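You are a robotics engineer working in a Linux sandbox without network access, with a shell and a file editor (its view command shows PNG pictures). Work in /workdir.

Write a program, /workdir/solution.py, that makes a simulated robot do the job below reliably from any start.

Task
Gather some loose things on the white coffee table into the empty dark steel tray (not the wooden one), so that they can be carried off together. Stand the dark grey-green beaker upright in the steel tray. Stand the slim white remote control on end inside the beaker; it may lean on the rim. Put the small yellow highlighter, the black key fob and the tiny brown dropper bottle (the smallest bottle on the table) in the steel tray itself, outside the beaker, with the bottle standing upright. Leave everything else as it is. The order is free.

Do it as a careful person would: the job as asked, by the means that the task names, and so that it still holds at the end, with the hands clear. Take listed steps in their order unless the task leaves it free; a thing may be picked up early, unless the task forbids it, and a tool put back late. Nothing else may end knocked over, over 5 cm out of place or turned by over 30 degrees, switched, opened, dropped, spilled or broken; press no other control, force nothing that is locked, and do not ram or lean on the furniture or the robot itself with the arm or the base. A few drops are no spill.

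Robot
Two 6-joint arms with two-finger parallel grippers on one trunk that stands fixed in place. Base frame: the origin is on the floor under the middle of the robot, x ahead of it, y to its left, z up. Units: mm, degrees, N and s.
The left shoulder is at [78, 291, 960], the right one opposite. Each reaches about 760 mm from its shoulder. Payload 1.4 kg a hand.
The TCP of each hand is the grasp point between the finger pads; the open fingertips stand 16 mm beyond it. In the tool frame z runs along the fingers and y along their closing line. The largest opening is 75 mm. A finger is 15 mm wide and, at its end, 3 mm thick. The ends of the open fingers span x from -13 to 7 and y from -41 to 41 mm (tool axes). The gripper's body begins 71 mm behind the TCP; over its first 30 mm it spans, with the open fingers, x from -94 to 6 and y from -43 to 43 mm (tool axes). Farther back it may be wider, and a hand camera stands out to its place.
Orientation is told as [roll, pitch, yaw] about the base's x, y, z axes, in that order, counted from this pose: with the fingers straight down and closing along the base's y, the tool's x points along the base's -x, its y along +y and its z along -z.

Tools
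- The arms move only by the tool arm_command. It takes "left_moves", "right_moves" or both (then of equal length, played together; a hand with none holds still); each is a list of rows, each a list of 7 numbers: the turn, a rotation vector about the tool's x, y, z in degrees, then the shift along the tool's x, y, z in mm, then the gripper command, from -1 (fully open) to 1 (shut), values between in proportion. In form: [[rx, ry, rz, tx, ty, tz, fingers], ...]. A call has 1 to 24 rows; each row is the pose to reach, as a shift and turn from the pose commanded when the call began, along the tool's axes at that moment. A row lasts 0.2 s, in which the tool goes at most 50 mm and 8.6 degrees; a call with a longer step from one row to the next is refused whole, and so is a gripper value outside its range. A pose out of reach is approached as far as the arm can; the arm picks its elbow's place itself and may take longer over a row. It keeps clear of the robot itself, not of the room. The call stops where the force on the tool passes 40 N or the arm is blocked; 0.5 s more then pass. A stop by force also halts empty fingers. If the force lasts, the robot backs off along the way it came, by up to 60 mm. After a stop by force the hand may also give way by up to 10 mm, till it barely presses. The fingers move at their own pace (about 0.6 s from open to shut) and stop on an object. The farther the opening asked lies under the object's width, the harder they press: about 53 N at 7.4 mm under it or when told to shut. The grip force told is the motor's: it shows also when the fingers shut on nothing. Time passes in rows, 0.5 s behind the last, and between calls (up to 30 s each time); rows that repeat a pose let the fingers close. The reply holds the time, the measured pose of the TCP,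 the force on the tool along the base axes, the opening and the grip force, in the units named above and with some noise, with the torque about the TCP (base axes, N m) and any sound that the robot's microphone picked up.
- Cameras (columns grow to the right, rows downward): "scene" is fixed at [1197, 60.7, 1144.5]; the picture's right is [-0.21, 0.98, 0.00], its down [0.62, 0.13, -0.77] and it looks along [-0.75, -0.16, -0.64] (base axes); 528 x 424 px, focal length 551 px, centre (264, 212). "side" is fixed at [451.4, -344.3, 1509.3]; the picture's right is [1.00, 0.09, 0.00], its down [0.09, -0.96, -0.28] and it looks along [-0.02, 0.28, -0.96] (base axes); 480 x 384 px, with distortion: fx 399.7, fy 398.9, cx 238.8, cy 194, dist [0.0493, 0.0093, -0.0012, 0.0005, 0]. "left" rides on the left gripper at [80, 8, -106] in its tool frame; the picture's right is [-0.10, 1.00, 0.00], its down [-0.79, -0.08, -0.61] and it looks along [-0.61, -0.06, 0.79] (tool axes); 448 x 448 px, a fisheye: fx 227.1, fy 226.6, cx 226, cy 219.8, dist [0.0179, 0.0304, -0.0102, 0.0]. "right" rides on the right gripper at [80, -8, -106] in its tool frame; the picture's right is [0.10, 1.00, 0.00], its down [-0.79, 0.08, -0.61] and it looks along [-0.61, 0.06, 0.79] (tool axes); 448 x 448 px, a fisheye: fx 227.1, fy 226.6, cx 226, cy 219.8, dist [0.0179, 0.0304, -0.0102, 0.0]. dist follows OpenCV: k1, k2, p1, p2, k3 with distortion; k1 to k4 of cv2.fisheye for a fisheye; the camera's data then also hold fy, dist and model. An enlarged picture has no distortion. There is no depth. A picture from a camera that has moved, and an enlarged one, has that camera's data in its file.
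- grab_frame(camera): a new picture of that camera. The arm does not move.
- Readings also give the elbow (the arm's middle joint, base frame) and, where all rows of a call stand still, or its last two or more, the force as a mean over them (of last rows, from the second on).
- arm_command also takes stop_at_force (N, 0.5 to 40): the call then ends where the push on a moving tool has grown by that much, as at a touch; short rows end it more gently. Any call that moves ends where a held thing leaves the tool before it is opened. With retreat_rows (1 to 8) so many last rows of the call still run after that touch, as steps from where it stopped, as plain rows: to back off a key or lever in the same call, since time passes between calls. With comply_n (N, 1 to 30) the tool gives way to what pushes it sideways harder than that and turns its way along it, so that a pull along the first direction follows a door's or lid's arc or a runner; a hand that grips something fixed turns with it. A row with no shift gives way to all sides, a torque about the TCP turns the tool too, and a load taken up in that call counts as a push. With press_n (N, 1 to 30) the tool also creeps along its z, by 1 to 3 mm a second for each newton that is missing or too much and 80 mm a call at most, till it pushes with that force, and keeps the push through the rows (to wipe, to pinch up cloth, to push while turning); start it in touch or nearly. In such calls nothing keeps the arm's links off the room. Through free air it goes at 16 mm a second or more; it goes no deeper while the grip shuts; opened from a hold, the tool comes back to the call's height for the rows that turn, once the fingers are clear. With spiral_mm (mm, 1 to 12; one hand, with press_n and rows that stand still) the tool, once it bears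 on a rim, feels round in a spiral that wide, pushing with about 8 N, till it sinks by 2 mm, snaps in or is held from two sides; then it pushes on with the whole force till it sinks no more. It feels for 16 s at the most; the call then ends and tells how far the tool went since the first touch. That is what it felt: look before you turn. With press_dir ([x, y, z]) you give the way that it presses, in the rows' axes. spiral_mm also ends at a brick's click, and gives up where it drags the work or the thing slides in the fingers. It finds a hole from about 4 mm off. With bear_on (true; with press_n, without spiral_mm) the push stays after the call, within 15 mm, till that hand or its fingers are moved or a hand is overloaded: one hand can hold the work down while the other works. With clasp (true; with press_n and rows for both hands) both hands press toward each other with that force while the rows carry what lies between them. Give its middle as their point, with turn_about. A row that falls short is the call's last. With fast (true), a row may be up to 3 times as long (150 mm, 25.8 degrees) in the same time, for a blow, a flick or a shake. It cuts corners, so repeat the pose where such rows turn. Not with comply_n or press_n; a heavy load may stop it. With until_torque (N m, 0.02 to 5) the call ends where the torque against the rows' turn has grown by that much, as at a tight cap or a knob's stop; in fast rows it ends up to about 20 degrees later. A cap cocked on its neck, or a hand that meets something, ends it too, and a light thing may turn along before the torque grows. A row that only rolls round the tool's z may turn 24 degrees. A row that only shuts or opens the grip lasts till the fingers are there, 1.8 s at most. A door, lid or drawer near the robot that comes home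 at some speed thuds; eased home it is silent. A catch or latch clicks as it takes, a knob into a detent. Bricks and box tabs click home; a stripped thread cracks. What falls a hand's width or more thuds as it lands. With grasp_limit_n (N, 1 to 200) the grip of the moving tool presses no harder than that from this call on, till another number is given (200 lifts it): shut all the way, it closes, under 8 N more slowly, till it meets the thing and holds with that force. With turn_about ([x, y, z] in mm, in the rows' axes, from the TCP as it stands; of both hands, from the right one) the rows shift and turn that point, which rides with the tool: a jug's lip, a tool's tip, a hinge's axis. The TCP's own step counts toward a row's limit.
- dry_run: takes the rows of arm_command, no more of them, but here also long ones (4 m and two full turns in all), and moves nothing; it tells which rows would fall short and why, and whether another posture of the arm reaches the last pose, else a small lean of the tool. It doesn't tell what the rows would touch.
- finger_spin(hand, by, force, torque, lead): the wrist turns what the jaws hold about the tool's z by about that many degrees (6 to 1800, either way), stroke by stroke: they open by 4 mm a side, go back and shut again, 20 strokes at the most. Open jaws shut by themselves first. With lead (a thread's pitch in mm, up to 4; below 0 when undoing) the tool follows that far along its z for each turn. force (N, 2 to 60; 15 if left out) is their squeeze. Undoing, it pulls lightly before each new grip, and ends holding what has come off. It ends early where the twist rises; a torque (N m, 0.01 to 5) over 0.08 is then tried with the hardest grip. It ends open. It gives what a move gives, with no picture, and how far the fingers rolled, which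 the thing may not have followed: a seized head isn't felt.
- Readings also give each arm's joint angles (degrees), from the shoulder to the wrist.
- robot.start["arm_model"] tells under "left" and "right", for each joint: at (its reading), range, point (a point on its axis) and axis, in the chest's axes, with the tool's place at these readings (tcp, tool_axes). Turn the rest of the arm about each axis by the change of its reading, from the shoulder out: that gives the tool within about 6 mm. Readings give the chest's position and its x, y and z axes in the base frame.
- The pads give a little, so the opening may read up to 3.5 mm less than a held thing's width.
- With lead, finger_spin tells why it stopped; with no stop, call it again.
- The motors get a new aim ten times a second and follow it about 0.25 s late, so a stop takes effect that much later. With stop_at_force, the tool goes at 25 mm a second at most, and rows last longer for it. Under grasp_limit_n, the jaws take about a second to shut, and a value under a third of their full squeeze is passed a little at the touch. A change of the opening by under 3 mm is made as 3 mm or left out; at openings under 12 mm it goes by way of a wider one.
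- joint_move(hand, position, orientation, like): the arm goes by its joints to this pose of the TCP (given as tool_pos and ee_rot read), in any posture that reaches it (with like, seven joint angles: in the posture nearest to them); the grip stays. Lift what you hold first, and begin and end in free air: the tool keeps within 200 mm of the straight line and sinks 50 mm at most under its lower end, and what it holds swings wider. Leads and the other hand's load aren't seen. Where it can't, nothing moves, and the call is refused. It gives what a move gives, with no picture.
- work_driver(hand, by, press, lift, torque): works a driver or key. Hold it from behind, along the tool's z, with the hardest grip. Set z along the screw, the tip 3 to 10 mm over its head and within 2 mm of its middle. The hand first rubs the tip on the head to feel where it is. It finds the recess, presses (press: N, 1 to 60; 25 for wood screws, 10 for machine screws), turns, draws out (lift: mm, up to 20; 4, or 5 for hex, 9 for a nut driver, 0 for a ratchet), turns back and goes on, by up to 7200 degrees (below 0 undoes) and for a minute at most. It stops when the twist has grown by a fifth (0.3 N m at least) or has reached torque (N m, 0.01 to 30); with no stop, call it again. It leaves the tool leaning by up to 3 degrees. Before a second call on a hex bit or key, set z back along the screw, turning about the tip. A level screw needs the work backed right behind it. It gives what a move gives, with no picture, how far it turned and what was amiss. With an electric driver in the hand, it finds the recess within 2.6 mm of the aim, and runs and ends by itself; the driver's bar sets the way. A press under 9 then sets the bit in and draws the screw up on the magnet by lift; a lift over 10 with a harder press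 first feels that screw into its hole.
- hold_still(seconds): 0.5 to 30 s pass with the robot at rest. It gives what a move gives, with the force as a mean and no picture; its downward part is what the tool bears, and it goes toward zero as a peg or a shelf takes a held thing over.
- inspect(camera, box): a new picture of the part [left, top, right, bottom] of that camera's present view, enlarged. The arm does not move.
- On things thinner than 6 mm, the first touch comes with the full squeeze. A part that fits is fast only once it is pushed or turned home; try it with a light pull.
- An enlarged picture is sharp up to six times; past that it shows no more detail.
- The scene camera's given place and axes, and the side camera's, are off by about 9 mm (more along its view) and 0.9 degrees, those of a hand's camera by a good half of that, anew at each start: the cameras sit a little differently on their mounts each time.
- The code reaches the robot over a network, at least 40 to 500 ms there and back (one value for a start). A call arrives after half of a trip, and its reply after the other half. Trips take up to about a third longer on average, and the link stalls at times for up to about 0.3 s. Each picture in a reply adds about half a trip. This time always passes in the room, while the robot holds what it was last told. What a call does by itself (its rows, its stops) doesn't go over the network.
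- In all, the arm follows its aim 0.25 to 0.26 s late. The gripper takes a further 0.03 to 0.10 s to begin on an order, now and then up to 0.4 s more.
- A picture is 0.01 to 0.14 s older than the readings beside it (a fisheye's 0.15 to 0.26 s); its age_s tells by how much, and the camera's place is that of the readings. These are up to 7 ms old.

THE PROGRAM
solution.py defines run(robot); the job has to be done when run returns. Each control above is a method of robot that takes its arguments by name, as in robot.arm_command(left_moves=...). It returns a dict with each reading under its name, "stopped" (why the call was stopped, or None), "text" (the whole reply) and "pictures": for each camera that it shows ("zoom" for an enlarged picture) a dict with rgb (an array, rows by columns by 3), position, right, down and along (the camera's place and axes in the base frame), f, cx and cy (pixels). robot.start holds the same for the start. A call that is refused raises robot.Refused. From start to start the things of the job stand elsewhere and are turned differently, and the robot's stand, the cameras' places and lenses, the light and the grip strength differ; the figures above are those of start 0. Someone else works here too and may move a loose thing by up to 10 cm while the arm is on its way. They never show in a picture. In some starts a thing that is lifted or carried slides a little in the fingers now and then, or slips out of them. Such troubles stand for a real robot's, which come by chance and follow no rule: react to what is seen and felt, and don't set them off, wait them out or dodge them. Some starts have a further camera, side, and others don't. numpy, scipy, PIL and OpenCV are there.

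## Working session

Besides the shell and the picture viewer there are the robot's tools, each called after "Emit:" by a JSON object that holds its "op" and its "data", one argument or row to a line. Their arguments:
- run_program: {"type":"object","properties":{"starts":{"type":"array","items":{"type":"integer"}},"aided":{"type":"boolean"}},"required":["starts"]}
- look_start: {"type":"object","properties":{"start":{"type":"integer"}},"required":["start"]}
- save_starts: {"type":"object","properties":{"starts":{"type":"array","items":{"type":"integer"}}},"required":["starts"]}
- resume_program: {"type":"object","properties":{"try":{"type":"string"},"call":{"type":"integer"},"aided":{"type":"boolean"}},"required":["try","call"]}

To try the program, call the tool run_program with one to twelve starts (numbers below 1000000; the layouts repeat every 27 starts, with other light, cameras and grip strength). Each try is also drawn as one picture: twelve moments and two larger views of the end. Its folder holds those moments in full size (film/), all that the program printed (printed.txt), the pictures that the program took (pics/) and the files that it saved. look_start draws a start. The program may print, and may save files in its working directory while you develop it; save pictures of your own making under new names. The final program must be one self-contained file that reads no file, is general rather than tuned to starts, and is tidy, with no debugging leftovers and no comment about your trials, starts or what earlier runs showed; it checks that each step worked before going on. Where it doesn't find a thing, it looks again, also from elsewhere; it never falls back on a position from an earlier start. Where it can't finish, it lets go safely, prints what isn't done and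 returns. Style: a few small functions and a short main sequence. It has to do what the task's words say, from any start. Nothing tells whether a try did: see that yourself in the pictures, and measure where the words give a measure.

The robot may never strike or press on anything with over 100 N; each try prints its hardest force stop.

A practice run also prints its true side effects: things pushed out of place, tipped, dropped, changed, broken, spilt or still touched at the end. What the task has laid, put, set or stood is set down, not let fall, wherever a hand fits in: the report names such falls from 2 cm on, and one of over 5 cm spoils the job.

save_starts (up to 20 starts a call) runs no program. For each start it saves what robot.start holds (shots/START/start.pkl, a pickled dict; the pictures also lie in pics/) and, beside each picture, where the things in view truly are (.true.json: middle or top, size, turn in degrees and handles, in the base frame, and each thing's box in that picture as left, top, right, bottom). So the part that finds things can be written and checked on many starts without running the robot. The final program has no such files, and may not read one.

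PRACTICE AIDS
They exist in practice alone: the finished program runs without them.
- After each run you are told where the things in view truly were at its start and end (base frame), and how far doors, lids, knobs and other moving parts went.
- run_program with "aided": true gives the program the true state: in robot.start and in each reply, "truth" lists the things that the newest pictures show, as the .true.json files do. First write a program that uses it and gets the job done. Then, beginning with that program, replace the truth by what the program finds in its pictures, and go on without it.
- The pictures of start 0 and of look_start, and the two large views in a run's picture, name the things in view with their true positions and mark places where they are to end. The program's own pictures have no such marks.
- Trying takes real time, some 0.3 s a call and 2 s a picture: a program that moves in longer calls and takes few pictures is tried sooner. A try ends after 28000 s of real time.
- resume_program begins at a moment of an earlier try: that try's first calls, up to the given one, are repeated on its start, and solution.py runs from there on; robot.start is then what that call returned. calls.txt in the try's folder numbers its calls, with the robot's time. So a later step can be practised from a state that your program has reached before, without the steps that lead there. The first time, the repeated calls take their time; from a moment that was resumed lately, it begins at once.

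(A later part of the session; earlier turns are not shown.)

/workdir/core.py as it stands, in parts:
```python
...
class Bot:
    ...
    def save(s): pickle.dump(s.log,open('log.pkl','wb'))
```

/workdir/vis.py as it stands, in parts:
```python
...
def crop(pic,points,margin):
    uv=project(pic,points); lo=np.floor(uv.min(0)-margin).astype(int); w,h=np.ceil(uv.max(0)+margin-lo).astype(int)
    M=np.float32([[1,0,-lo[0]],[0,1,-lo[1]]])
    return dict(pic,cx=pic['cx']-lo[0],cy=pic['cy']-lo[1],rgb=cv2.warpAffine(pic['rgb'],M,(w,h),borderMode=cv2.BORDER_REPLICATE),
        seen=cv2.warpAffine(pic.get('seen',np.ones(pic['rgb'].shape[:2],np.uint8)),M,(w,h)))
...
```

Emit:
{"op": "run_program", "data": {
  "starts": [712,713,714,715,716,717,718,719,720,721,722,723]
}}

```text
start 712: the program ran to its end; ended at 795 s after 679 calls; force stops 0; side effects: none; picture: runs/067_start712/film.png
truly, at the start (base frame, mm): dark green beaker middle [543.0, -451.0, 479.0], turned 116.0 degrees; steel tray top [608.0, -119.0, 427.0], turned 92.0 degrees; remote control middle [429.0, -389.0, 433.0], turned 100.0 degrees; tea cup top [543.0, -451.0, 430.0], turned 116.0 degrees; small highlighter middle [463.0, 97.0, 431.0], turned -62.0 degrees; key fob middle [618.0, 161.0, 432.0], turned 169.0 degrees; dropper bottle middle [380.0, 140.0, 459.0], turned -90.0 degrees; lid middle [380.0, 140.0, 488.0], turned -90.0 degrees; tall red tea tin lid middle [467.0, 335.0, 667.0], turned -92.0 degrees; tall red tea tin middle [467.0, 335.0, 569.0], turned -92.0 degrees; orange tea tin lid middle [464.0, 429.0, 630.0], turned -92.0 degrees; round red tea caddy lid middle [636.0, 324.0, 634.0], turned -90.0 degrees; steel tray middle [608.0, -119.0, 449.0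], turned 92.0 degrees; orange tea tin middle [464.0, 429.0, 548.0], turned -92.0 degrees; round red tea caddy middle [636.0, 324.0, 548.0], turned -90.0 degrees; slim red tea caddy lid middle [589.0, 411.0, 614.0], turned -90.0 degrees
truly, at the end (base frame, mm): dark green beaker middle [653.0, -119.0, 483.0], turned 161.0 degrees; steel tray top [608.0, -118.0, 427.0], turned 92.0 degrees; remote control middle [650.0, -118.0, 501.0], turned 162.0 degrees; tea cup top [653.0, -119.0, 434.0], turned 161.0 degrees; small highlighter middle [571.0, -161.0, 435.0], turned 0.0 degrees; key fob middle [502.0, -66.0, 436.0], turned 139.0 degrees; dropper bottle middle [490.0, -181.0, 463.0], turned -94.0 degrees; tall red tea tin lid middle [467.0, 335.0, 667.0], turned -92.0 degrees; orange tea tin lid middle [464.0, 429.0, 630.0], turned -92.0 degrees; tall red tea tin middle [467.0, 335.0, 569.0], turned -92.0 degrees; lid middle [490.0, -181.0, 492.0], turned -94.0 degrees; round red tea caddy lid middle [636.0, 324.0, 634.0], turned -90.0 degrees; slim red tea caddy lid middle [589.0, 411.0, 614.0], turned -90.0 degrees; orange tea tin middle [464.0, 429.0, 548.0], turned -92.0 degrees; round red tea caddy middle [636.0, 324.0, 548.0], turned -90.0 degrees; steel tray middle [608.0, -118.0, 449.0], turned 92.0 degrees
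truly, parts that move: coffee table drawer slides from 0 (shut) to 320 (open) mm: 0 at the start, 0 to 0 on the way, 0 at the end
the bottle is not in the hand
Everything is in the tray.

start 713: the program ran to its end; ended at 585 s after 464 calls; force stops 0; side effects: none; picture: runs/067_start713/film.png
truly, at the start (base frame, mm): dark green beaker middle [667.0, -262.0, 479.0], turned -143.0 degrees; steel tray top [540.0, 10.0, 427.0], turned -90.0 degrees; remote control middle [422.0, -292.0, 433.0], turned -172.0 degrees; tea cup top [667.0, -262.0, 430.0], turned -143.0 degrees; small highlighter middle [439.0, 172.0, 431.0], turned 8.0 degrees; key fob middle [592.0, 233.0, 432.0], turned -149.0 degrees; dropper bottle middle [380.0, 240.0, 459.0], turned -90.0 degrees; lid middle [380.0, 240.0, 488.0], turned -90.0 degrees; tall red tea tin lid middle [467.0, 435.0, 667.0], turned -92.0 degrees; tall red tea tin middle [467.0, 435.0, 569.0], turned -92.0 degrees; round red tea caddy lid middle [636.0, 424.0, 634.0], turned -90.0 degrees; steel tray middle [540.0, 10.0, 449.0], turned -90.0 degrees; orange tea tin lid middle [464.0, 529.0, 630.0], turned -92.0 degrees; round red tea caddy middle [636.0, 424.0, 548.0], turned -90.0 degrees; slim red tea caddy lid middle [589.0, 511.0, 614.0], turned -90.0 degrees; orange tea tin middle [464.0, 529.0, 548.0], turned -92.0 degrees
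truly, at the end (base frame, mm): dark green beaker middle [631.0, -38.0, 483.0], turned -142.0 degrees; steel tray top [540.0, 9.0, 427.0], turned -90.0 degrees; remote control middle [638.0, -35.0, 501.0], turned 16.0 degrees; tea cup top [631.0, -38.0, 434.0], turned -142.0 degrees; small highlighter middle [418.0, 24.0, 435.0], turned -79.0 degrees; key fob middle [511.0, -18.0, 436.0], turned 160.0 degrees; dropper bottle middle [530.0, 77.0, 463.0], turned -90.0 degrees; tall red tea tin lid middle [467.0, 435.0, 667.0], turned -92.0 degrees; orange tea tin lid middle [464.0, 529.0, 630.0], turned -92.0 degrees; tall red tea tin middle [467.0, 435.0, 569.0], turned -92.0 degrees; round red tea caddy lid middle [636.0, 424.0, 634.0], turned -90.0 degrees; slim red tea caddy lid middle [589.0, 511.0, 614.0], turned -90.0 degrees; orange tea tin middle [464.0, 529.0, 548.0], turned -92.0 degrees; lid middle [530.0, 77.0, 492.0], turned -90.0 degrees; round red tea caddy middle [636.0, 424.0, 548.0], turned -90.0 degrees; slim red tea caddy middle [589.0, 511.0, 537.0], turned -90.0 degrees
Everything is in the tray.

start 714: the program ran to its end; ended at 652 s after 558 calls; force stops 0; side effects: none; picture: runs/067_start714/film.png
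truly, at the start (base frame, mm): dark green beaker middle [552.0, -378.0, 479.0], turned -114.0 degrees; steel tray top [589.0, -57.0, 427.0], turned 84.0 degrees; remote control middle [476.0, -260.0, 433.0], turned -11.0 degrees; tea cup top [552.0, -378.0, 430.0], turned -114.0 degrees; small highlighter middle [519.0, 212.0, 431.0], turned -70.0 degrees; key fob middle [609.0, 154.0, 432.0], turned 170.0 degrees; dropper bottle middle [430.0, 190.0, 459.0], turned -90.0 degrees; lid middle [430.0, 190.0, 488.0], turned -90.0 degrees; tall red tea tin lid middle [517.0, 385.0, 667.0], turned -92.0 degrees; tall red tea tin middle [517.0, 385.0, 569.0], turned -92.0 degrees; orange tea tin lid middle [514.0, 479.0, 630.0], turned -92.0 degrees; steel tray middle [589.0, -57.0, 449.0], turned 84.0 degrees; round red tea caddy lid middle [686.0, 374.0, 634.0], turned -90.0 degrees; orange tea tin middle [514.0, 479.0, 548.0], turned -92.0 degrees; slim red tea caddy lid middle [639.0, 461.0, 614.0], turned -90.0 degrees
truly, at the end (base frame, mm): dark green beaker middle [618.0, -100.0, 483.0], turned -65.0 degrees; steel tray top [589.0, -57.0, 427.0], turned 84.0 degrees; remote control middle [621.0, -96.0, 501.0], turned 45.0 degrees; tea cup top [618.0, -100.0, 434.0], turned -65.0 degrees; small highlighter middle [487.0, -10.0, 435.0], turned -66.0 degrees; key fob middle [530.0, 15.0, 436.0], turned 154.0 degrees; dropper bottle middle [483.0, -105.0, 463.0], turned 151.0 degrees; tall red tea tin lid middle [517.0, 385.0, 667.0], turned -92.0 degrees; lid middle [483.0, -105.0, 492.0], turned 151.0 degrees; orange tea tin lid middle [514.0, 479.0, 630.0], turned -92.0 degrees; tall red tea tin middle [517.0, 385.0, 569.0], turned -92.0 degrees; orange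 tea tin middle [514.0, 479.0, 548.0], turned -92.0 degrees; round red tea caddy lid middle [686.0, 374.0, 634.0], turned -90.0 degrees; slim red tea caddy lid middle [639.0, 461.0, 614.0], turned -90.0 degrees; steel tray middle [589.0, -57.0, 449.0], turned 84.0 degrees; round red tea caddy middle [686.0, 374.0, 548.0], turned -90.0 degrees
Everything is in the tray.

start 715: the program ran to its end; ended at 536 s after 406 calls; force stops 0; side effects: none; picture: runs/067_start715/film.png
truly, at the start (base frame, mm): dark green beaker middle [660.0, -266.0, 479.0], turned -57.0 degrees; steel tray top [540.0, -40.0, 427.0], turned -90.0 degrees; remote control middle [421.0, -314.0, 433.0], turned 56.0 degrees; tea cup top [660.0, -266.0, 430.0], turned -57.0 degrees; small highlighter middle [623.0, 184.0, 431.0], turned -64.0 degrees; key fob middle [475.0, 242.0, 432.0], turned 14.0 degrees; dropper bottle middle [380.0, 190.0, 459.0], turned -90.0 degrees; lid middle [380.0, 190.0, 488.0], turned -90.0 degrees; tall red tea tin lid middle [467.0, 385.0, 667.0], turned -92.0 degrees; tall red tea tin middle [467.0, 385.0, 569.0], turned -92.0 degrees; round red tea caddy lid middle [636.0, 374.0, 634.0], turned -90.0 degrees; orange tea tin lid middle [464.0, 479.0, 630.0], turned -92.0 degrees; round red tea caddy middle [636.0, 374.0, 548.0], turned -90.0 degrees; steel tray middle [540.0, -40.0, 449.0], turned -90.0 degrees; orange tea tin middle [464.0, 479.0, 548.0], turned -92.0 degrees; slim red tea caddy lid middle [589.0, 462.0, 614.0], turned -90.0 degrees
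truly, at the end (base frame, mm): dark green beaker middle [607.0, -64.0, 483.0], turned -69.0 degrees; steel tray top [540.0, -40.0, 427.0], turned -90.0 degrees; remote control middle [613.0, -60.0, 501.0], turned -150.0 degrees; tea cup top [607.0, -64.0, 434.0], turned -69.0 degrees; small highlighter middle [436.0, -94.0, 435.0], turned -40.0 degrees; key fob middle [456.0, -32.0, 436.0], turned -20.0 degrees; dropper bottle middle [512.0, 21.0, 463.0], turned -89.0 degrees; lid middle [512.0, 21.0, 492.0], turned -89.0 degrees; tall red tea tin lid middle [467.0, 385.0, 667.0], turned -92.0 degrees; tall red tea tin middle [467.0, 385.0, 569.0], turned -92.0 degrees; round red tea caddy lid middle [636.0, 374.0, 634.0], turned -90.0 degrees; steel tray middle [540.0, -40.0, 449.0], turned -90.0 degrees; orange tea tin lid middle [464.0, 479.0, 630.0], turned -92.0 degrees; round red tea caddy middle [636.0, 374.0, 548.0], turned -90.0 degrees; slim red tea caddy lid middle [589.0, 462.0, 614.0], turned -90.0 degrees
Everything is in the tray.

start 716: the program ran to its end; ended at 729 s after 517 calls; force stops 0; side effects: none; picture: runs/067_start716/film.png
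truly, at the start (base frame, mm): dark green beaker middle [651.0, -245.0, 479.0], turned 156.0 degrees; steel tray top [490.0, -40.0, 427.0], turned -90.0 degrees; remote control middle [504.0, -289.0, 433.0], turned 136.0 degrees; tea cup top [651.0, -245.0, 430.0], turned 156.0 degrees; small highlighter middle [454.0, 222.0, 431.0], turned 126.0 degrees; key fob middle [588.0, 161.0, 432.0], turned 118.0 degrees; dropper bottle middle [330.0, 190.0, 459.0], turned -90.0 degrees; tall red tea tin lid middle [417.0, 385.0, 667.0], turned -92.0 degrees; lid middle [330.0, 190.0, 488.0], turned -90.0 degrees; tall red tea tin middle [417.0, 385.0, 569.0], turned -92.0 degrees; round red tea caddy lid middle [586.0, 374.0, 634.0], turned -90.0 degrees; orange tea tin lid middle [414.0, 479.0, 630.0], turned -92.0 degrees; round red tea caddy middle [586.0, 374.0, 548.0], turned -90.0 degrees; slim red tea caddy lid middle [539.0, 461.0, 614.0], turned -90.0 degrees; orange tea tin middle [414.0, 479.0, 548.0], turned -92.0 degrees; slim red tea caddy middle [539.0, 461.0, 537.0], turned -90.0 degrees
truly, at the end (base frame, mm): dark green beaker middle [557.0, -65.0, 483.0], turned -144.0 degrees; steel tray top [490.0, -40.0, 427.0], turned -90.0 degrees; remote control middle [563.0, -66.0, 501.0], turned 175.0 degrees; tea cup top [557.0, -65.0, 434.0], turned -144.0 degrees; small highlighter middle [363.0, -38.0, 435.0], turned 84.0 degrees; key fob middle [387.0, 36.0, 436.0], turned 159.0 degrees; dropper bottle middle [471.0, 24.0, 463.0], turned -130.0 degrees; tall red tea tin lid middle [417.0, 385.0, 667.0], turned -92.0 degrees; orange tea tin lid middle [414.0, 479.0, 630.0], turned -92.0 degrees; tall red tea tin middle [417.0, 385.0, 569.0], turned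 -92.0 degrees; round red tea caddy lid middle [586.0, 374.0, 634.0], turned -90.0 degrees; slim red tea caddy lid middle [539.0, 461.0, 614.0], turned -90.0 degrees; orange tea tin middle [414.0, 479.0, 548.0], turned -92.0 degrees; lid middle [471.0, 24.0, 492.0], turned -130.0 degrees; round red tea caddy middle [586.0, 374.0, 548.0], turned -90.0 degrees; slim red tea caddy middle [539.0, 461.0, 537.0], turned -90.0 degrees
the highlighter is not where it was
the fob is not in the hand
Everything is in the tray.

start 717: the program ran to its end; ended at 708 s after 468 calls; force stops 0; side effects: none; picture: runs/067_start717/film.png
truly, at the start (base frame, mm): dark green beaker middle [577.0, -373.0, 479.0], turned -163.0 degrees; steel tray top [496.0, -54.0, 427.0], turned -92.0 degrees; remote control middle [402.0, -272.0, 433.0], turned 41.0 degrees; tea cup top [577.0, -373.0, 430.0], turned -163.0 degrees; small highlighter middle [427.0, 211.0, 431.0], turned 120.0 degrees; key fob middle [636.0, 159.0, 432.0], turned -86.0 degrees; dropper bottle middle [330.0, 190.0, 459.0], turned -90.0 degrees; tall red tea tin lid middle [417.0, 385.0, 667.0], turned -92.0 degrees; lid middle [330.0, 190.0, 488.0], turned -90.0 degrees; tall red tea tin middle [417.0, 385.0, 569.0], turned -92.0 degrees; round red tea caddy lid middle [586.0, 374.0, 634.0], turned -90.0 degrees; orange tea tin lid middle [414.0, 479.0, 630.0], turned -92.0 degrees; round red tea caddy middle [586.0, 374.0, 548.0], turned -90.0 degrees; slim red tea caddy lid middle [539.0, 462.0, 614.0], turned -90.0 degrees; steel tray middle [496.0, -54.0, 449.0], turned -92.0 degrees; orange tea tin middle [414.0, 479.0, 548.0], turned -92.0 degrees
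truly, at the end (base frame, mm): dark green beaker middle [545.0, -97.0, 483.0], turned -103.0 degrees; steel tray top [496.0, -54.0, 427.0], turned -92.0 degrees; remote control middle [547.0, -97.0, 501.0], turned -34.0 degrees; tea cup top [545.0, -97.0, 434.0], turned -103.0 degrees; small highlighter middle [397.0, -25.0, 435.0], turned 17.0 degrees; key fob middle [395.0, -99.0, 436.0], turned -42.0 degrees; dropper bottle middle [488.0, 16.0, 463.0], turned -131.0 degrees; tall red tea tin lid middle [417.0, 385.0, 667.0], turned -92.0 degrees; orange tea tin lid middle [414.0, 479.0, 630.0], turned -92.0 degrees; tall red tea tin middle [417.0, 385.0, 569.0], turned -92.0 degrees; round red tea caddy lid middle [586.0, 374.0, 634.0], turned -90.0 degrees; slim red tea caddy lid middle [539.0, 462.0, 614.0], turned -90.0 degrees; orange tea tin middle [414.0, 479.0, 548.0], turned -92.0 degrees; round red tea caddy middle [586.0, 374.0, 548.0], turned -90.0 degrees; lid middle [488.0, 16.0, 492.0], turned -131.0 degrees; slim red tea caddy middle [539.0, 462.0, 537.0], turned -90.0 degrees
Everything is in the tray.

start 718: the program ran to its end; ended at 676 s after 555 calls; force stops 0; side effects: none; picture: runs/067_start718/film.png
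truly, at the start (base frame, mm): dark green beaker middle [616.0, -445.0, 479.0], turned 47.0 degrees; steel tray top [583.0, -44.0, 427.0], turned 90.0 degrees; remote control middle [464.0, -394.0, 433.0], turned 18.0 degrees; tea cup top [616.0, -445.0, 430.0], turned 47.0 degrees; small highlighter middle [475.0, 164.0, 431.0], turned -65.0 degrees; key fob middle [590.0, 204.0, 432.0], turned 162.0 degrees; dropper bottle middle [380.0, 140.0, 459.0], turned -90.0 degrees; lid middle [380.0, 140.0, 488.0], turned -90.0 degrees; tall red tea tin lid middle [467.0, 335.0, 667.0], turned -92.0 degrees; tall red tea tin middle [467.0, 335.0, 569.0], turned -92.0 degrees; steel tray middle [583.0, -44.0, 449.0], turned 90.0 degrees; round red tea caddy lid middle [636.0, 324.0, 634.0], turned -90.0 degrees; orange tea tin lid middle [464.0, 429.0, 630.0], turned -92.0 degrees; round red tea caddy middle [636.0, 324.0, 548.0], turned -90.0 degrees; orange tea tin middle [464.0, 429.0, 548.0], turned -92.0 degrees; slim red tea caddy lid middle [589.0, 411.0, 614.0], turned -90.0 degrees
truly, at the end (base frame, mm): dark green beaker middle [631.0, -75.0, 483.0], turned 87.0 degrees; steel tray top [586.0, -40.0, 427.0], turned 89.0 degrees; remote control middle [632.0, -71.0, 501.0], turned 67.0 degrees; tea cup top [631.0, -75.0, 434.0], turned 87.0 degrees; small highlighter middle [487.0, -84.0, 435.0], turned -140.0 degrees; key fob middle [469.0, -6.0, 436.0], turned 122.0 degrees; dropper bottle middle [526.0, 28.0, 463.0], turned -111.0 degrees; tall red tea tin lid middle [467.0, 335.0, 667.0], turned -92.0 degrees; orange tea tin lid middle [464.0, 429.0, 630.0], turned -92.0 degrees; tall red tea tin middle [467.0, 335.0, 569.0], turned -92.0 degrees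; round red tea caddy lid middle [636.0, 324.0, 634.0], turned -90.0 degrees; slim red tea caddy lid middle [589.0, 411.0, 614.0], turned -90.0 degrees; orange tea tin middle [464.0, 429.0, 548.0], turned -92.0 degrees; lid middle [526.0, 28.0, 492.0], turned -111.0 degrees; slim red tea caddy middle [589.0, 411.0, 537.0], turned -90.0 degrees; round red tea caddy middle [636.0, 324.0, 548.0], turned -90.0 degrees
the highlighter is not where it was
Everything is in the tray.

start 719: the program ran to its end; ended at 603 s after 509 calls; force stops 0; side effects: none; picture: runs/067_start719/film.png
truly, at the start (base frame, mm): dark green beaker middle [658.0, -367.0, 479.0], turned 168.0 degrees; steel tray top [590.0, -90.0, 427.0], turned -90.0 degrees; remote control middle [499.0, -353.0, 433.0], turned -87.0 degrees; tea cup top [658.0, -367.0, 430.0], turned 168.0 degrees; small highlighter middle [473.0, 206.0, 431.0], turned 52.0 degrees; key fob middle [617.0, 119.0, 432.0], turned 157.0 degrees; dropper bottle middle [430.0, 140.0, 459.0], turned -90.0 degrees; lid middle [430.0, 140.0, 488.0], turned -90.0 degrees; tall red tea tin lid middle [517.0, 335.0, 667.0], turned -92.0 degrees; tall red tea tin middle [517.0, 335.0, 569.0], turned -92.0 degrees; orange tea tin lid middle [514.0, 429.0, 630.0], turned -92.0 degrees; orange tea tin middle [514.0, 429.0, 548.0], turned -92.0 degrees; round red tea caddy lid middle [686.0, 324.0, 634.0], turned -90.0 degrees; steel tray middle [590.0, -90.0, 449.0], turned -90.0 degrees; round red tea caddy middle [686.0, 324.0, 548.0], turned -90.0 degrees; slim red tea caddy lid middle [639.0, 412.0, 614.0], turned -90.0 degrees
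truly, at the end (base frame, mm): dark green beaker middle [641.0, -124.0, 483.0], turned -156.0 degrees; steel tray top [589.0, -90.0, 427.0], turned -90.0 degrees; remote control middle [645.0, -119.0, 501.0], turned -135.0 degrees; tea cup top [641.0, -124.0, 434.0], turned -156.0 degrees; small highlighter middle [469.0, -42.0, 435.0], turned -61.0 degrees; key fob middle [454.0, -73.0, 436.0], turned 119.0 degrees; dropper bottle middle [474.0, -150.0, 463.0], turned -96.0 degrees; tall red tea tin lid middle [517.0, 335.0, 667.0], turned -92.0 degrees; orange tea tin lid middle [514.0, 429.0, 630.0], turned -92.0 degrees; tall red tea tin middle [517.0, 335.0, 569.0], turned -92.0 degrees; lid middle [474.0, -150.0, 492.0], turned -96.0 degrees; round red tea caddy lid middle [686.0, 324.0, 634.0], turned -90.0 degrees; slim red tea caddy lid middle [639.0, 412.0, 614.0], turned -90.0 degrees; orange tea tin middle [514.0, 429.0, 548.0], turned -92.0 degrees; steel tray middle [589.0, -90.0, 449.0], turned -90.0 degrees; round red tea caddy middle [686.0, 324.0, 548.0], turned -90.0 degrees
Everything is in the tray.

start 720: the program ran to its end; ended at 640 s after 475 calls; force stops 0; side effects: none; picture: runs/067_start720/film.png
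truly, at the start (base frame, mm): dark green beaker middle [588.0, -259.0, 479.0], turned 170.0 degrees; steel tray top [547.0, 28.0, 427.0], turned 85.0 degrees; remote control middle [444.0, -325.0, 433.0], turned 11.0 degrees; tea cup top [588.0, -259.0, 430.0], turned 170.0 degrees; small highlighter middle [450.0, 284.0, 431.0], turned -12.0 degrees; key fob middle [568.0, 256.0, 432.0], turned -155.0 degrees; dropper bottle middle [380.0, 240.0, 459.0], turned -90.0 degrees; lid middle [380.0, 240.0, 488.0], turned -90.0 degrees; tall red tea tin lid middle [467.0, 435.0, 667.0], turned -92.0 degrees; tall red tea tin middle [467.0, 435.0, 569.0], turned -92.0 degrees; steel tray middle [547.0, 28.0, 449.0], turned 85.0 degrees; round red tea caddy lid middle [636.0, 424.0, 634.0], turned -90.0 degrees; round red tea caddy middle [636.0, 424.0, 548.0], turned -90.0 degrees; orange tea tin lid middle [464.0, 529.0, 630.0], turned -92.0 degrees; slim red tea caddy lid middle [589.0, 512.0, 614.0], turned -90.0 degrees; orange tea tin middle [464.0, 529.0, 548.0], turned -92.0 degrees
truly, at the end (base frame, mm): dark green beaker middle [584.0, -20.0, 483.0], turned -142.0 degrees; steel tray top [547.0, 28.0, 427.0], turned 85.0 degrees; remote control middle [589.0, -18.0, 501.0], turned -171.0 degrees; tea cup top [584.0, -20.0, 434.0], turned -142.0 degrees; small highlighter middle [433.0, 30.0, 435.0], turned -65.0 degrees; key fob middle [443.0, 94.0, 436.0], turned 136.0 degrees; dropper bottle middle [517.0, 97.0, 463.0], turned -120.0 degrees; tall red tea tin lid middle [467.0, 435.0, 667.0], turned -92.0 degrees; orange tea tin lid middle [464.0, 529.0, 630.0], turned -92.0 degrees; tall red tea tin middle [467.0, 435.0, 569.0], turned -92.0 degrees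; round red tea caddy lid middle [636.0, 424.0, 634.0], turned -90.0 degrees; slim red tea caddy lid middle [589.0, 512.0, 614.0], turned -90.0 degrees; orange tea tin middle [464.0, 529.0, 548.0], turned -92.0 degrees; lid middle [517.0, 97.0, 492.0], turned -120.0 degrees; slim red tea caddy middle [589.0, 512.0, 537.0], turned -90.0 degrees; round red tea caddy middle [636.0, 424.0, 548.0], turned -90.0 degrees
the fob is not where it was
the right arm was stopped: stopped in row 4 (right hand): the held thing left the tool; the commanded pose is now the measured one
Everything is in the tray.

start 721: the program ran to its end; ended at 600 s after 532 calls; force stops 0; side effects: none; picture: runs/067_start721/film.png
truly, at the start (base frame, mm): dark green beaker middle [528.0, -288.0, 479.0], turned 90.0 degrees; steel tray top [522.0, 28.0, 427.0], turned -91.0 degrees; remote control middle [326.0, -298.0, 433.0], turned 121.0 degrees; tea cup top [528.0, -288.0, 430.0], turned 90.0 degrees; small highlighter middle [394.0, 266.0, 431.0], turned 72.0 degrees; key fob middle [582.0, 266.0, 432.0], turned 132.0 degrees; dropper bottle middle [330.0, 240.0, 459.0], turned -90.0 degrees; lid middle [330.0, 240.0, 488.0], turned -90.0 degrees; tall red tea tin lid middle [417.0, 435.0, 667.0], turned -92.0 degrees; tall red tea tin middle [417.0, 435.0, 569.0], turned -92.0 degrees; round red tea caddy lid middle [586.0, 424.0, 634.0], turned -90.0 degrees; steel tray middle [522.0, 28.0, 449.0], turned -91.0 degrees; round red tea caddy middle [586.0, 424.0, 548.0], turned -90.0 degrees; orange tea tin lid middle [414.0, 529.0, 630.0], turned -92.0 degrees; slim red tea caddy lid middle [539.0, 512.0, 614.0], turned -90.0 degrees; orange tea tin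 middle [414.0, 529.0, 548.0], turned -92.0 degrees
truly, at the end (base frame, mm): dark green beaker middle [566.0, -17.0, 483.0], turned 88.0 degrees; steel tray top [522.0, 28.0, 427.0], turned -91.0 degrees; remote control middle [569.0, -21.0, 501.0], turned -53.0 degrees; tea cup top [566.0, -17.0, 434.0], turned 88.0 degrees; small highlighter middle [393.0, 25.0, 435.0], turned -98.0 degrees; key fob middle [415.0, 89.0, 436.0], turned 179.0 degrees; dropper bottle middle [511.0, 101.0, 463.0], turned -112.0 degrees; tall red tea tin lid middle [417.0, 435.0, 667.0], turned -92.0 degrees; orange tea tin lid middle [414.0, 529.0, 630.0], turned -92.0 degrees; tall red tea tin middle [417.0, 435.0, 569.0], turned -92.0 degrees; round red tea caddy lid middle [586.0, 424.0, 634.0], turned -90.0 degrees; slim red tea caddy lid middle [539.0, 512.0, 614.0], turned -90.0 degrees; orange tea tin middle [414.0, 529.0, 548.0], turned -92.0 degrees; round red tea caddy middle [586.0, 424.0, 548.0], turned -90.0 degrees; slim red tea caddy middle [539.0, 512.0, 537.0], turned -90.0 degrees; lid middle [511.0, 101.0, 492.0], turned -112.0 degrees
the highlighter is not where it was
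there is no place for the remote as it is held
Everything is in the tray.

start 722: the program ran to its end; ended at 684 s after 516 calls; force stops 0; side effects: none; picture: runs/067_start722/film.png
truly, at the start (base frame, mm): dark green beaker middle [637.0, -360.0, 479.0], turned -139.0 degrees; steel tray top [501.0, -103.0, 427.0], turned 91.0 degrees; remote control middle [393.0, -425.0, 433.0], turned -43.0 degrees; tea cup top [637.0, -360.0, 430.0], turned -139.0 degrees; small highlighter middle [427.0, 160.0, 431.0], turned 92.0 degrees; key fob middle [649.0, 181.0, 432.0], turned -33.0 degrees; dropper bottle middle [380.0, 140.0, 459.0], turned -90.0 degrees; lid middle [380.0, 140.0, 488.0], turned -90.0 degrees; tall red tea tin lid middle [467.0, 335.0, 667.0], turned -92.0 degrees; tall red tea tin middle [467.0, 335.0, 569.0], turned -92.0 degrees; steel tray middle [501.0, -103.0, 449.0], turned 91.0 degrees; round red tea caddy lid middle [636.0, 324.0, 634.0], turned -90.0 degrees; orange tea tin lid middle [464.0, 429.0, 630.0], turned -92.0 degrees; round red tea caddy middle [636.0, 324.0, 548.0], turned -90.0 degrees; orange tea tin middle [464.0, 429.0, 548.0], turned -92.0 degrees; slim red tea caddy lid middle [589.0, 411.0, 614.0], turned -90.0 degrees
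truly, at the end (base frame, mm): dark green beaker middle [564.0, -141.0, 483.0], turned -77.0 degrees; steel tray top [501.0, -104.0, 427.0], turned 91.0 degrees; remote control middle [566.0, -138.0, 501.0], turned 33.0 degrees; tea cup top [564.0, -141.0, 434.0], turned -77.0 degrees; small highlighter middle [385.0, -128.0, 435.0], turned -94.0 degrees; key fob middle [451.0, -70.0, 436.0], turned -38.0 degrees; dropper bottle middle [431.0, -172.0, 463.0], turned -124.0 degrees; tall red tea tin lid middle [467.0, 335.0, 667.0], turned -92.0 degrees; orange tea tin lid middle [464.0, 429.0, 630.0], turned -92.0 degrees; tall red tea tin middle [467.0, 335.0, 569.0], turned -92.0 degrees; lid middle [431.0, -172.0, 492.0], turned -124.0 degrees; round red tea caddy lid middle [636.0, 324.0, 634.0], turned -90.0 degrees; slim red tea caddy lid middle [589.0, 411.0, 614.0], turned -90.0 degrees; orange tea tin middle [464.0, 429.0, 548.0], turned -92.0 degrees; round red tea caddy middle [636.0, 324.0, 548.0], turned -90.0 degrees; steel tray middle [501.0, -104.0, 449.0], turned 91.0 degrees
Everything is in the tray.

start 723: the program ran to its end; ended at 627 s after 408 calls; force stops 0; side effects: none; picture: runs/067_start723/film.png
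truly, at the start (base frame, mm): dark green beaker middle [552.0, -312.0, 479.0], turned -56.0 degrees; steel tray top [530.0, -27.0, 427.0], turned 91.0 degrees; remote control middle [407.0, -364.0, 433.0], turned 95.0 degrees; tea cup top [552.0, -312.0, 430.0], turned -56.0 degrees; small highlighter middle [538.0, 258.0, 431.0], turned 168.0 degrees; key fob middle [576.0, 159.0, 432.0], turned -177.0 degrees; dropper bottle middle [380.0, 190.0, 459.0], turned -90.0 degrees; lid middle [380.0, 190.0, 488.0], turned -90.0 degrees; tall red tea tin lid middle [467.0, 385.0, 667.0], turned -92.0 degrees; tall red tea tin middle [467.0, 385.0, 569.0], turned -92.0 degrees; steel tray middle [530.0, -27.0, 449.0], turned 91.0 degrees; round red tea caddy lid middle [636.0, 374.0, 634.0], turned -90.0 degrees; orange tea tin lid middle [464.0, 479.0, 630.0], turned -92.0 degrees; round red tea caddy middle [636.0, 374.0, 548.0], turned -90.0 degrees; orange tea tin middle [464.0, 479.0, 548.0], turned -92.0 degrees; slim red tea caddy lid middle [589.0, 462.0, 614.0], turned -90.0 degrees
truly, at the end (base frame, mm): dark green beaker middle [578.0, -60.0, 483.0], turned -1.0 degrees; steel tray top [530.0, -27.0, 427.0], turned 91.0 degrees; remote control middle [580.0, -57.0, 501.0], turned 38.0 degrees; tea cup top [578.0, -60.0, 434.0], turned -1.0 degrees; small highlighter middle [402.0, -32.0, 435.0], turned 88.0 degrees; key fob middle [432.0, 41.0, 436.0], turned 160.0 degrees; dropper bottle middle [527.0, 39.0, 463.0], turned -111.0 degrees; tall red tea tin lid middle [467.0, 385.0, 667.0], turned -92.0 degrees; orange tea tin lid middle [464.0, 479.0, 630.0], turned -92.0 degrees; tall red tea tin middle [467.0, 385.0, 569.0], turned -92.0 degrees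; round red tea caddy lid middle [636.0, 374.0, 634.0], turned -90.0 degrees; lid middle [527.0, 39.0, 492.0], turned -111.0 degrees; slim red tea caddy lid middle [589.0, 462.0, 614.0], turned -90.0 degrees; orange tea tin middle [464.0, 479.0, 548.0], turned -92.0 degrees; steel tray middle [530.0, -27.0, 449.0], turned 91.0 degrees; round red tea caddy middle [636.0, 374.0, 548.0], turned -90.0 degrees
Everything is in the tray.
```

```bash
cd /workdir && cmp solution.py v/solution_066.py && echo same && cmp solution.py runs/067_start723/solution.py && echo same_as_run && python3 -c "
import glob
from PIL import Image, ImageDraw
ims=[]
for s in range(712,724):
    f=sorted(glob.glob(f'runs/067_start{s}/film/*.png'))[-1]
    im=Image.open(f).convert('RGB').crop((70,0,570,400))
    ImageDraw.Draw(im).text((5,5),str(s),fill=(255,255,0))
    ims.append(im)
w,h=ims[0].size
M=Image.new('RGB',(w*4,h*3))
for i,im in enumerate(ims): M.paste(im,((i%4)*w,(i//4)*h))
M.save('v/ends067.png'); print(M.size)
"; for d in runs/066_start7* runs/067_start7*; do echo "== $d: $(tr '\n' '|' < $d/printed.txt)"; done; grep -n -i "left the tool" -B2 -A2 runs/067_start720/calls.txt | cut -c1-260
```

```text
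same
same_as_run
(2000, 1200)
== runs/066_start700: the beaker is not where it was|Everything is in the tray.|
== runs/066_start701: Everything is in the tray.|
== runs/066_start702: Everything is in the tray.|
== runs/066_start703: Everything is in the tray.|
== runs/066_start704: Everything is in the tray.|
== runs/066_start705: the beaker is not where it was|Everything is in the tray.|
== runs/066_start706: Everything is in the tray.|
== runs/066_start707: the fob is not where it was|Everything is in the tray.|
== runs/066_start708: Everything is in the tray.|
== runs/066_start709: the left arm was stopped: stopped in row 4 (left hand): the held thing left the tool; the commanded pose is now the measured one|Everything is in the tray.|
== runs/066_start710: the bottle is not in the hand|the right arm was stopped: stopped in row 4 (right hand): the held thing left the tool; the commanded pose is now the measured one|Everything is in the tray.|
== runs/066_start711: the remote is not where it was|Everything is in the tray.|
== runs/067_start712: the bottle is not in the hand|Everything is in the tray.|
== runs/067_start713: Everything is in the tray.|
== runs/067_start714: Everything is in the tray.|
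== runs/067_start715: Everything is in the tray.|
== runs/067_start716: the highlighter is not where it was|the fob is not in the hand|Everything is in the tray.|
== runs/067_start717: Everything is in the tray.|
== runs/067_start718: the highlighter is not where it was|Everything is in the tray.|
== runs/067_start719: Everything is in the tray.|
== runs/067_start720: the fob is not where it was|the right arm was stopped: stopped in row 4 (right hand): the held thing left the tool; the commanded pose is now the measured one|Everything is in the tray.|
== runs/067_start721: the highlighter is not where it was|there is no place for the remote as it is held|Everything is in the tray.|
== runs/067_start722: Everything is in the tray.|
== runs/067_start723: Everything is in the tray.|
```

View /workdir/v/ends067.png

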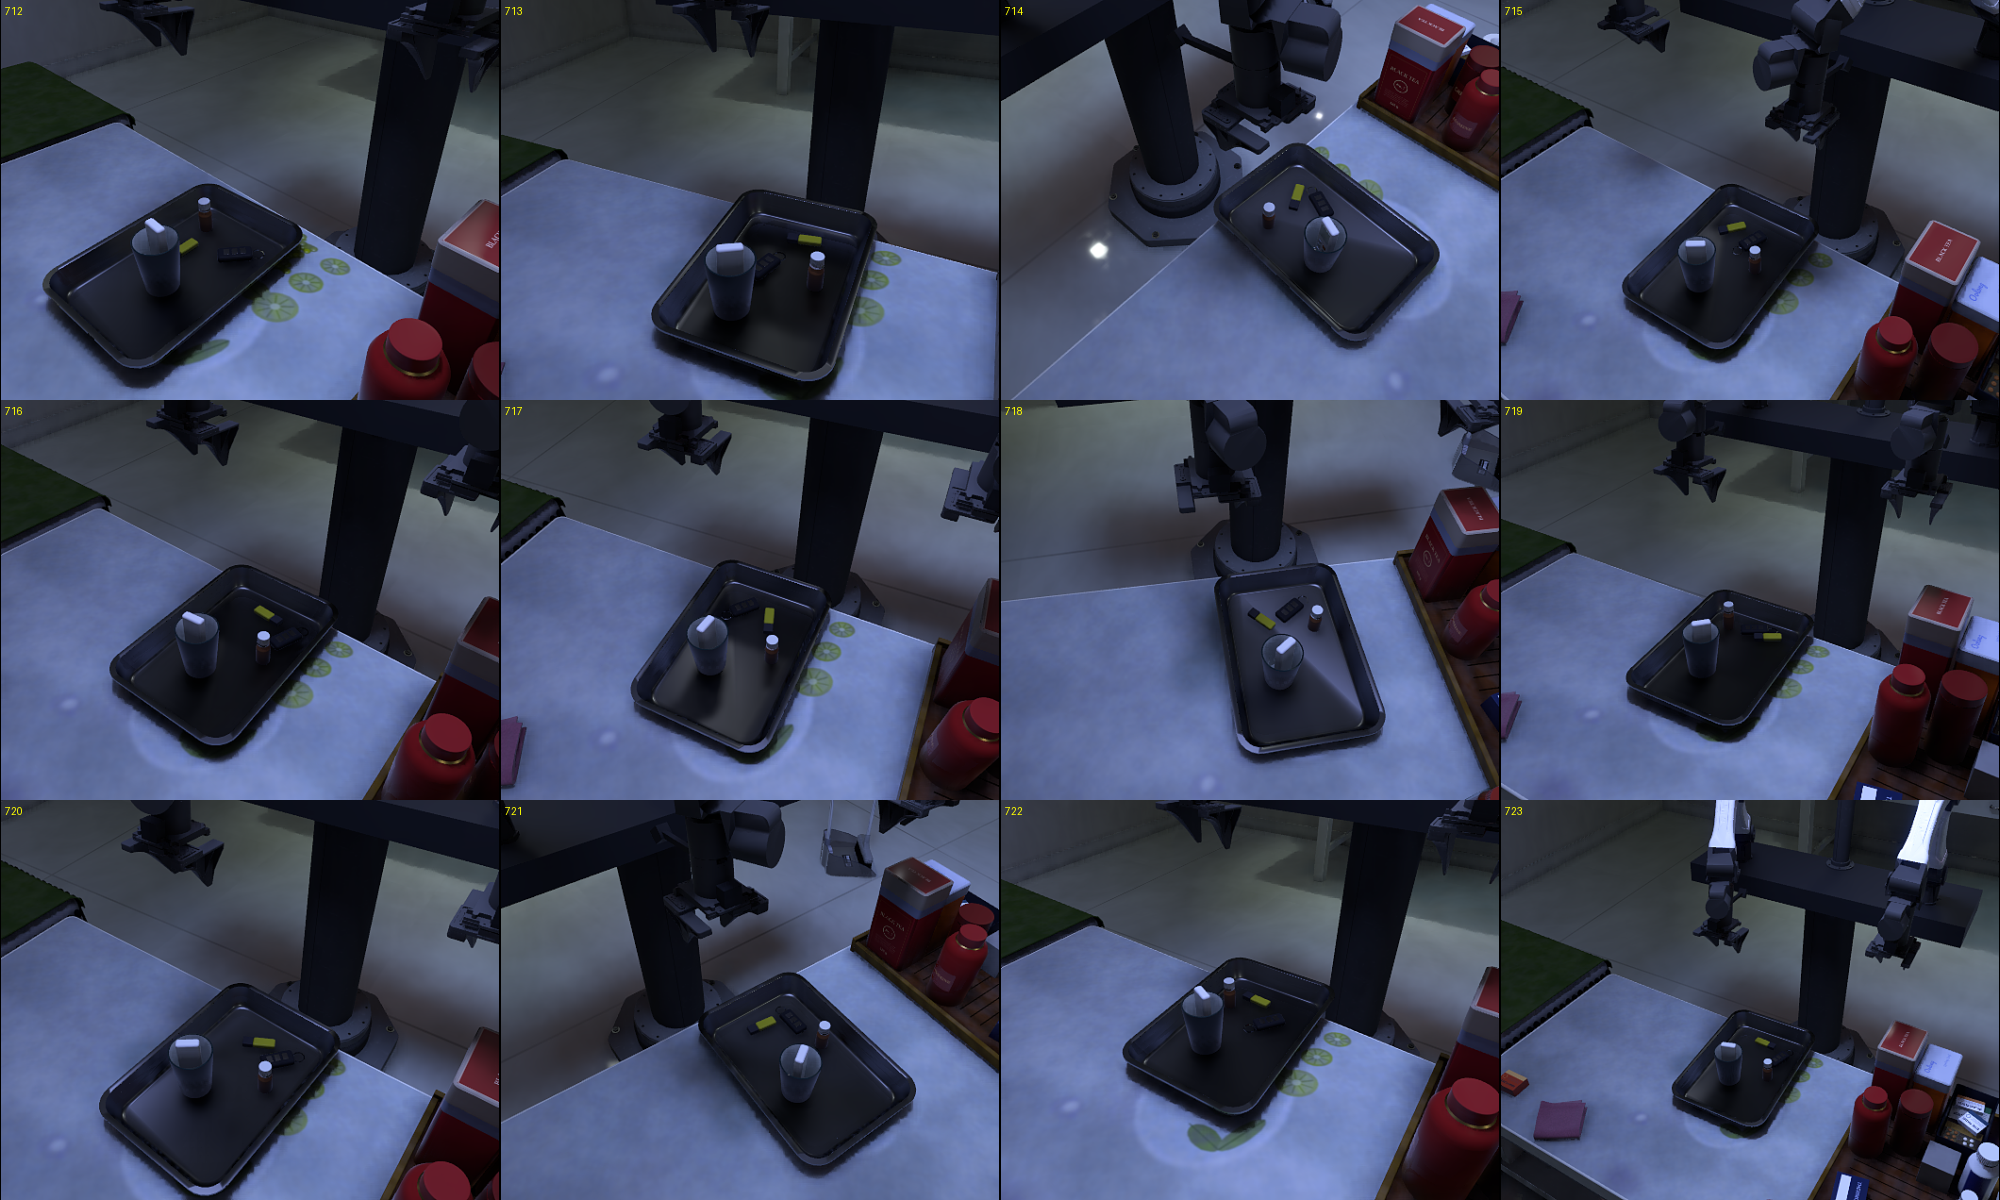

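Emit:
{"op": "run_program", "data": {
  "starts": [724,725,726]
}}

```text
start 724: the program ran to its end; ended at 595 s after 438 calls; force stops 0; side effects: none; picture: runs/068_start724/film.png
truly, at the start (base frame, mm): dark green beaker middle [615.0, -319.0, 479.0], turned 22.0 degrees; steel tray top [495.0, 18.0, 427.0], turned 90.0 degrees; remote control middle [378.0, -308.0, 433.0], turned -101.0 degrees; tea cup top [615.0, -319.0, 430.0], turned 22.0 degrees; small highlighter middle [410.0, 234.0, 431.0], turned -44.0 degrees; key fob middle [641.0, 231.0, 432.0], turned 14.0 degrees; dropper bottle middle [330.0, 190.0, 459.0], turned -90.0 degrees; lid middle [330.0, 190.0, 488.0], turned -90.0 degrees; steel tray middle [495.0, 18.0, 449.0], turned 90.0 degrees; tall red tea tin lid middle [417.0, 385.0, 667.0], turned -92.0 degrees; tall red tea tin middle [417.0, 385.0, 569.0], turned -92.0 degrees; round red tea caddy lid middle [586.0, 374.0, 634.0], turned -90.0 degrees; round red tea caddy middle [586.0, 374.0, 548.0], turned -90.0 degrees; orange tea tin lid middle [414.0, 479.0, 630.0], turned -92.0 degrees; slim red tea caddy lid middle [539.0, 461.0, 614.0], turned -90.0 degrees; orange tea tin middle [414.0, 479.0, 548.0], turned -92.0 degrees
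truly, at the end (base frame, mm): dark green beaker middle [579.0, 0.0, 483.0], turned -2.0 degrees; steel tray top [495.0, 18.0, 427.0], turned 90.0 degrees; remote control middle [585.0, 0.0, 501.0], turned -178.0 degrees; tea cup top [579.0, 0.0, 434.0], turned -2.0 degrees; small highlighter middle [367.0, 8.0, 435.0], turned -97.0 degrees; key fob middle [464.0, -17.0, 436.0], turned -19.0 degrees; dropper bottle middle [485.0, 82.0, 463.0], turned -86.0 degrees; tall red tea tin lid middle [417.0, 385.0, 667.0], turned -92.0 degrees; orange tea tin lid middle [414.0, 479.0, 630.0], turned -92.0 degrees; round red tea caddy lid middle [586.0, 374.0, 634.0], turned -90.0 degrees; tall red tea tin middle [417.0, 385.0, 569.0], turned -92.0 degrees; slim red tea caddy lid middle [539.0, 461.0, 614.0], turned -90.0 degrees; orange tea tin middle [414.0, 479.0, 548.0], turned -92.0 degrees; slim red tea caddy middle [539.0, 461.0, 537.0], turned -90.0 degrees; round red tea caddy middle [586.0, 374.0, 548.0], turned -90.0 degrees; lid middle [485.0, 82.0, 492.0], turned -86.0 degrees
the highlighter is not where it was
Everything is in the tray.

start 725: the program ran to its end; ended at 730 s after 536 calls; force stops 0; side effects: none; picture: runs/068_start725/film.png
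truly, at the start (base frame, mm): dark green beaker middle [621.0, -264.0, 479.0], turned 116.0 degrees; steel tray top [540.0, -40.0, 427.0], turned -90.0 degrees; remote control middle [456.0, -370.0, 433.0], turned -179.0 degrees; tea cup top [621.0, -264.0, 430.0], turned 116.0 degrees; small highlighter middle [519.0, 154.0, 431.0], turned 72.0 degrees; key fob middle [612.0, 222.0, 432.0], turned 128.0 degrees; dropper bottle middle [380.0, 190.0, 459.0], turned -90.0 degrees; lid middle [380.0, 190.0, 488.0], turned -90.0 degrees; tall red tea tin lid middle [467.0, 385.0, 667.0], turned -92.0 degrees; tall red tea tin middle [467.0, 385.0, 569.0], turned -92.0 degrees; round red tea caddy lid middle [636.0, 374.0, 634.0], turned -90.0 degrees; steel tray middle [540.0, -40.0, 449.0], turned -90.0 degrees; orange tea tin lid middle [464.0, 479.0, 630.0], turned -92.0 degrees; round red tea caddy middle [636.0, 374.0, 548.0], turned -90.0 degrees; slim red tea caddy lid middle [589.0, 461.0, 614.0], turned -90.0 degrees; orange tea tin middle [464.0, 479.0, 548.0], turned -92.0 degrees
truly, at the end (base frame, mm): dark green beaker middle [574.0, -54.0, 483.0], turned 174.0 degrees; steel tray top [540.0, -40.0, 427.0], turned -90.0 degrees; remote control middle [571.0, -53.0, 501.0], turned -17.0 degrees; tea cup top [574.0, -54.0, 434.0], turned 174.0 degrees; small highlighter middle [421.0, -41.0, 435.0], turned 99.0 degrees; key fob middle [649.0, 158.0, 432.0], turned 128.0 degrees; dropper bottle middle [527.0, 28.0, 463.0], turned -91.0 degrees; tall red tea tin lid middle [467.0, 385.0, 667.0], turned -92.0 degrees; lid middle [527.0, 28.0, 492.0], turned -91.0 degrees; round red tea caddy lid middle [636.0, 374.0, 634.0], turned -90.0 degrees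; tall red tea tin middle [467.0, 385.0, 569.0], turned -92.0 degrees; orange tea tin lid middle [464.0, 479.0, 630.0], turned -92.0 degrees; round red tea caddy middle [636.0, 374.0, 548.0], turned -90.0 degrees; slim red tea caddy lid middle [589.0, 461.0, 614.0], turned -90.0 degrees; steel tray middle [540.0, -40.0, 449.0], turned -90.0 degrees; orange tea tin middle [464.0, 479.0, 548.0], turned -92.0 degrees
the fob did not come to rest as it should
the right arm was stopped: stopped in row 4 (right hand): the held thing left the tool; the commanded pose is now the measured one
Not in place: fob

start 726: the program ran to its end; ended at 567 s after 419 calls; force stops 0; side effects: none; picture: runs/068_start726/film.png
truly, at the start (base frame, mm): dark green beaker middle [585.0, -223.0, 479.0], turned 78.0 degrees; steel tray top [572.0, 2.0, 427.0], turned 91.0 degrees; remote control middle [444.0, -289.0, 433.0], turned -132.0 degrees; tea cup top [585.0, -223.0, 430.0], turned 78.0 degrees; small highlighter middle [563.0, 201.0, 431.0], turned 74.0 degrees; key fob middle [618.0, 221.0, 432.0], turned 82.0 degrees; dropper bottle middle [380.0, 240.0, 459.0], turned -90.0 degrees; lid middle [380.0, 240.0, 488.0], turned -90.0 degrees; tall red tea tin lid middle [467.0, 435.0, 667.0], turned -92.0 degrees; tall red tea tin middle [467.0, 435.0, 569.0], turned -92.0 degrees; steel tray middle [572.0, 2.0, 449.0], turned 91.0 degrees; round red tea caddy lid middle [636.0, 424.0, 634.0], turned -90.0 degrees; orange tea tin lid middle [464.0, 529.0, 630.0], turned -92.0 degrees; round red tea caddy middle [636.0, 424.0, 548.0], turned -90.0 degrees
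truly, at the end (base frame, mm): dark green beaker middle [603.0, -30.0, 483.0], turned 140.0 degrees; steel tray top [572.0, 2.0, 427.0], turned 91.0 degrees; remote control middle [608.0, -24.0, 501.0], turned 49.0 degrees; tea cup top [603.0, -30.0, 434.0], turned 140.0 degrees; small highlighter middle [464.0, -8.0, 435.0], turned -59.0 degrees; key fob middle [443.0, 61.0, 436.0], turned -138.0 degrees; dropper bottle middle [526.0, 69.0, 463.0], turned -108.0 degrees; tall red tea tin lid middle [467.0, 435.0, 667.0], turned -92.0 degrees; orange tea tin lid middle [464.0, 529.0, 630.0], turned -92.0 degrees; tall red tea tin middle [467.0, 435.0, 569.0], turned -92.0 degrees; round red tea caddy lid middle [636.0, 424.0, 634.0], turned -90.0 degrees; slim red tea caddy lid middle [589.0, 512.0, 614.0], turned -90.0 degrees; lid middle [526.0, 69.0, 492.0], turned -108.0 degrees; orange tea tin middle [464.0, 529.0, 548.0], turned -92.0 degrees; steel tray middle [572.0, 2.0, 449.0], turned 91.0 degrees; round red tea caddy middle [636.0, 424.0, 548.0], turned -90.0 degrees
Everything is in the tray.
```

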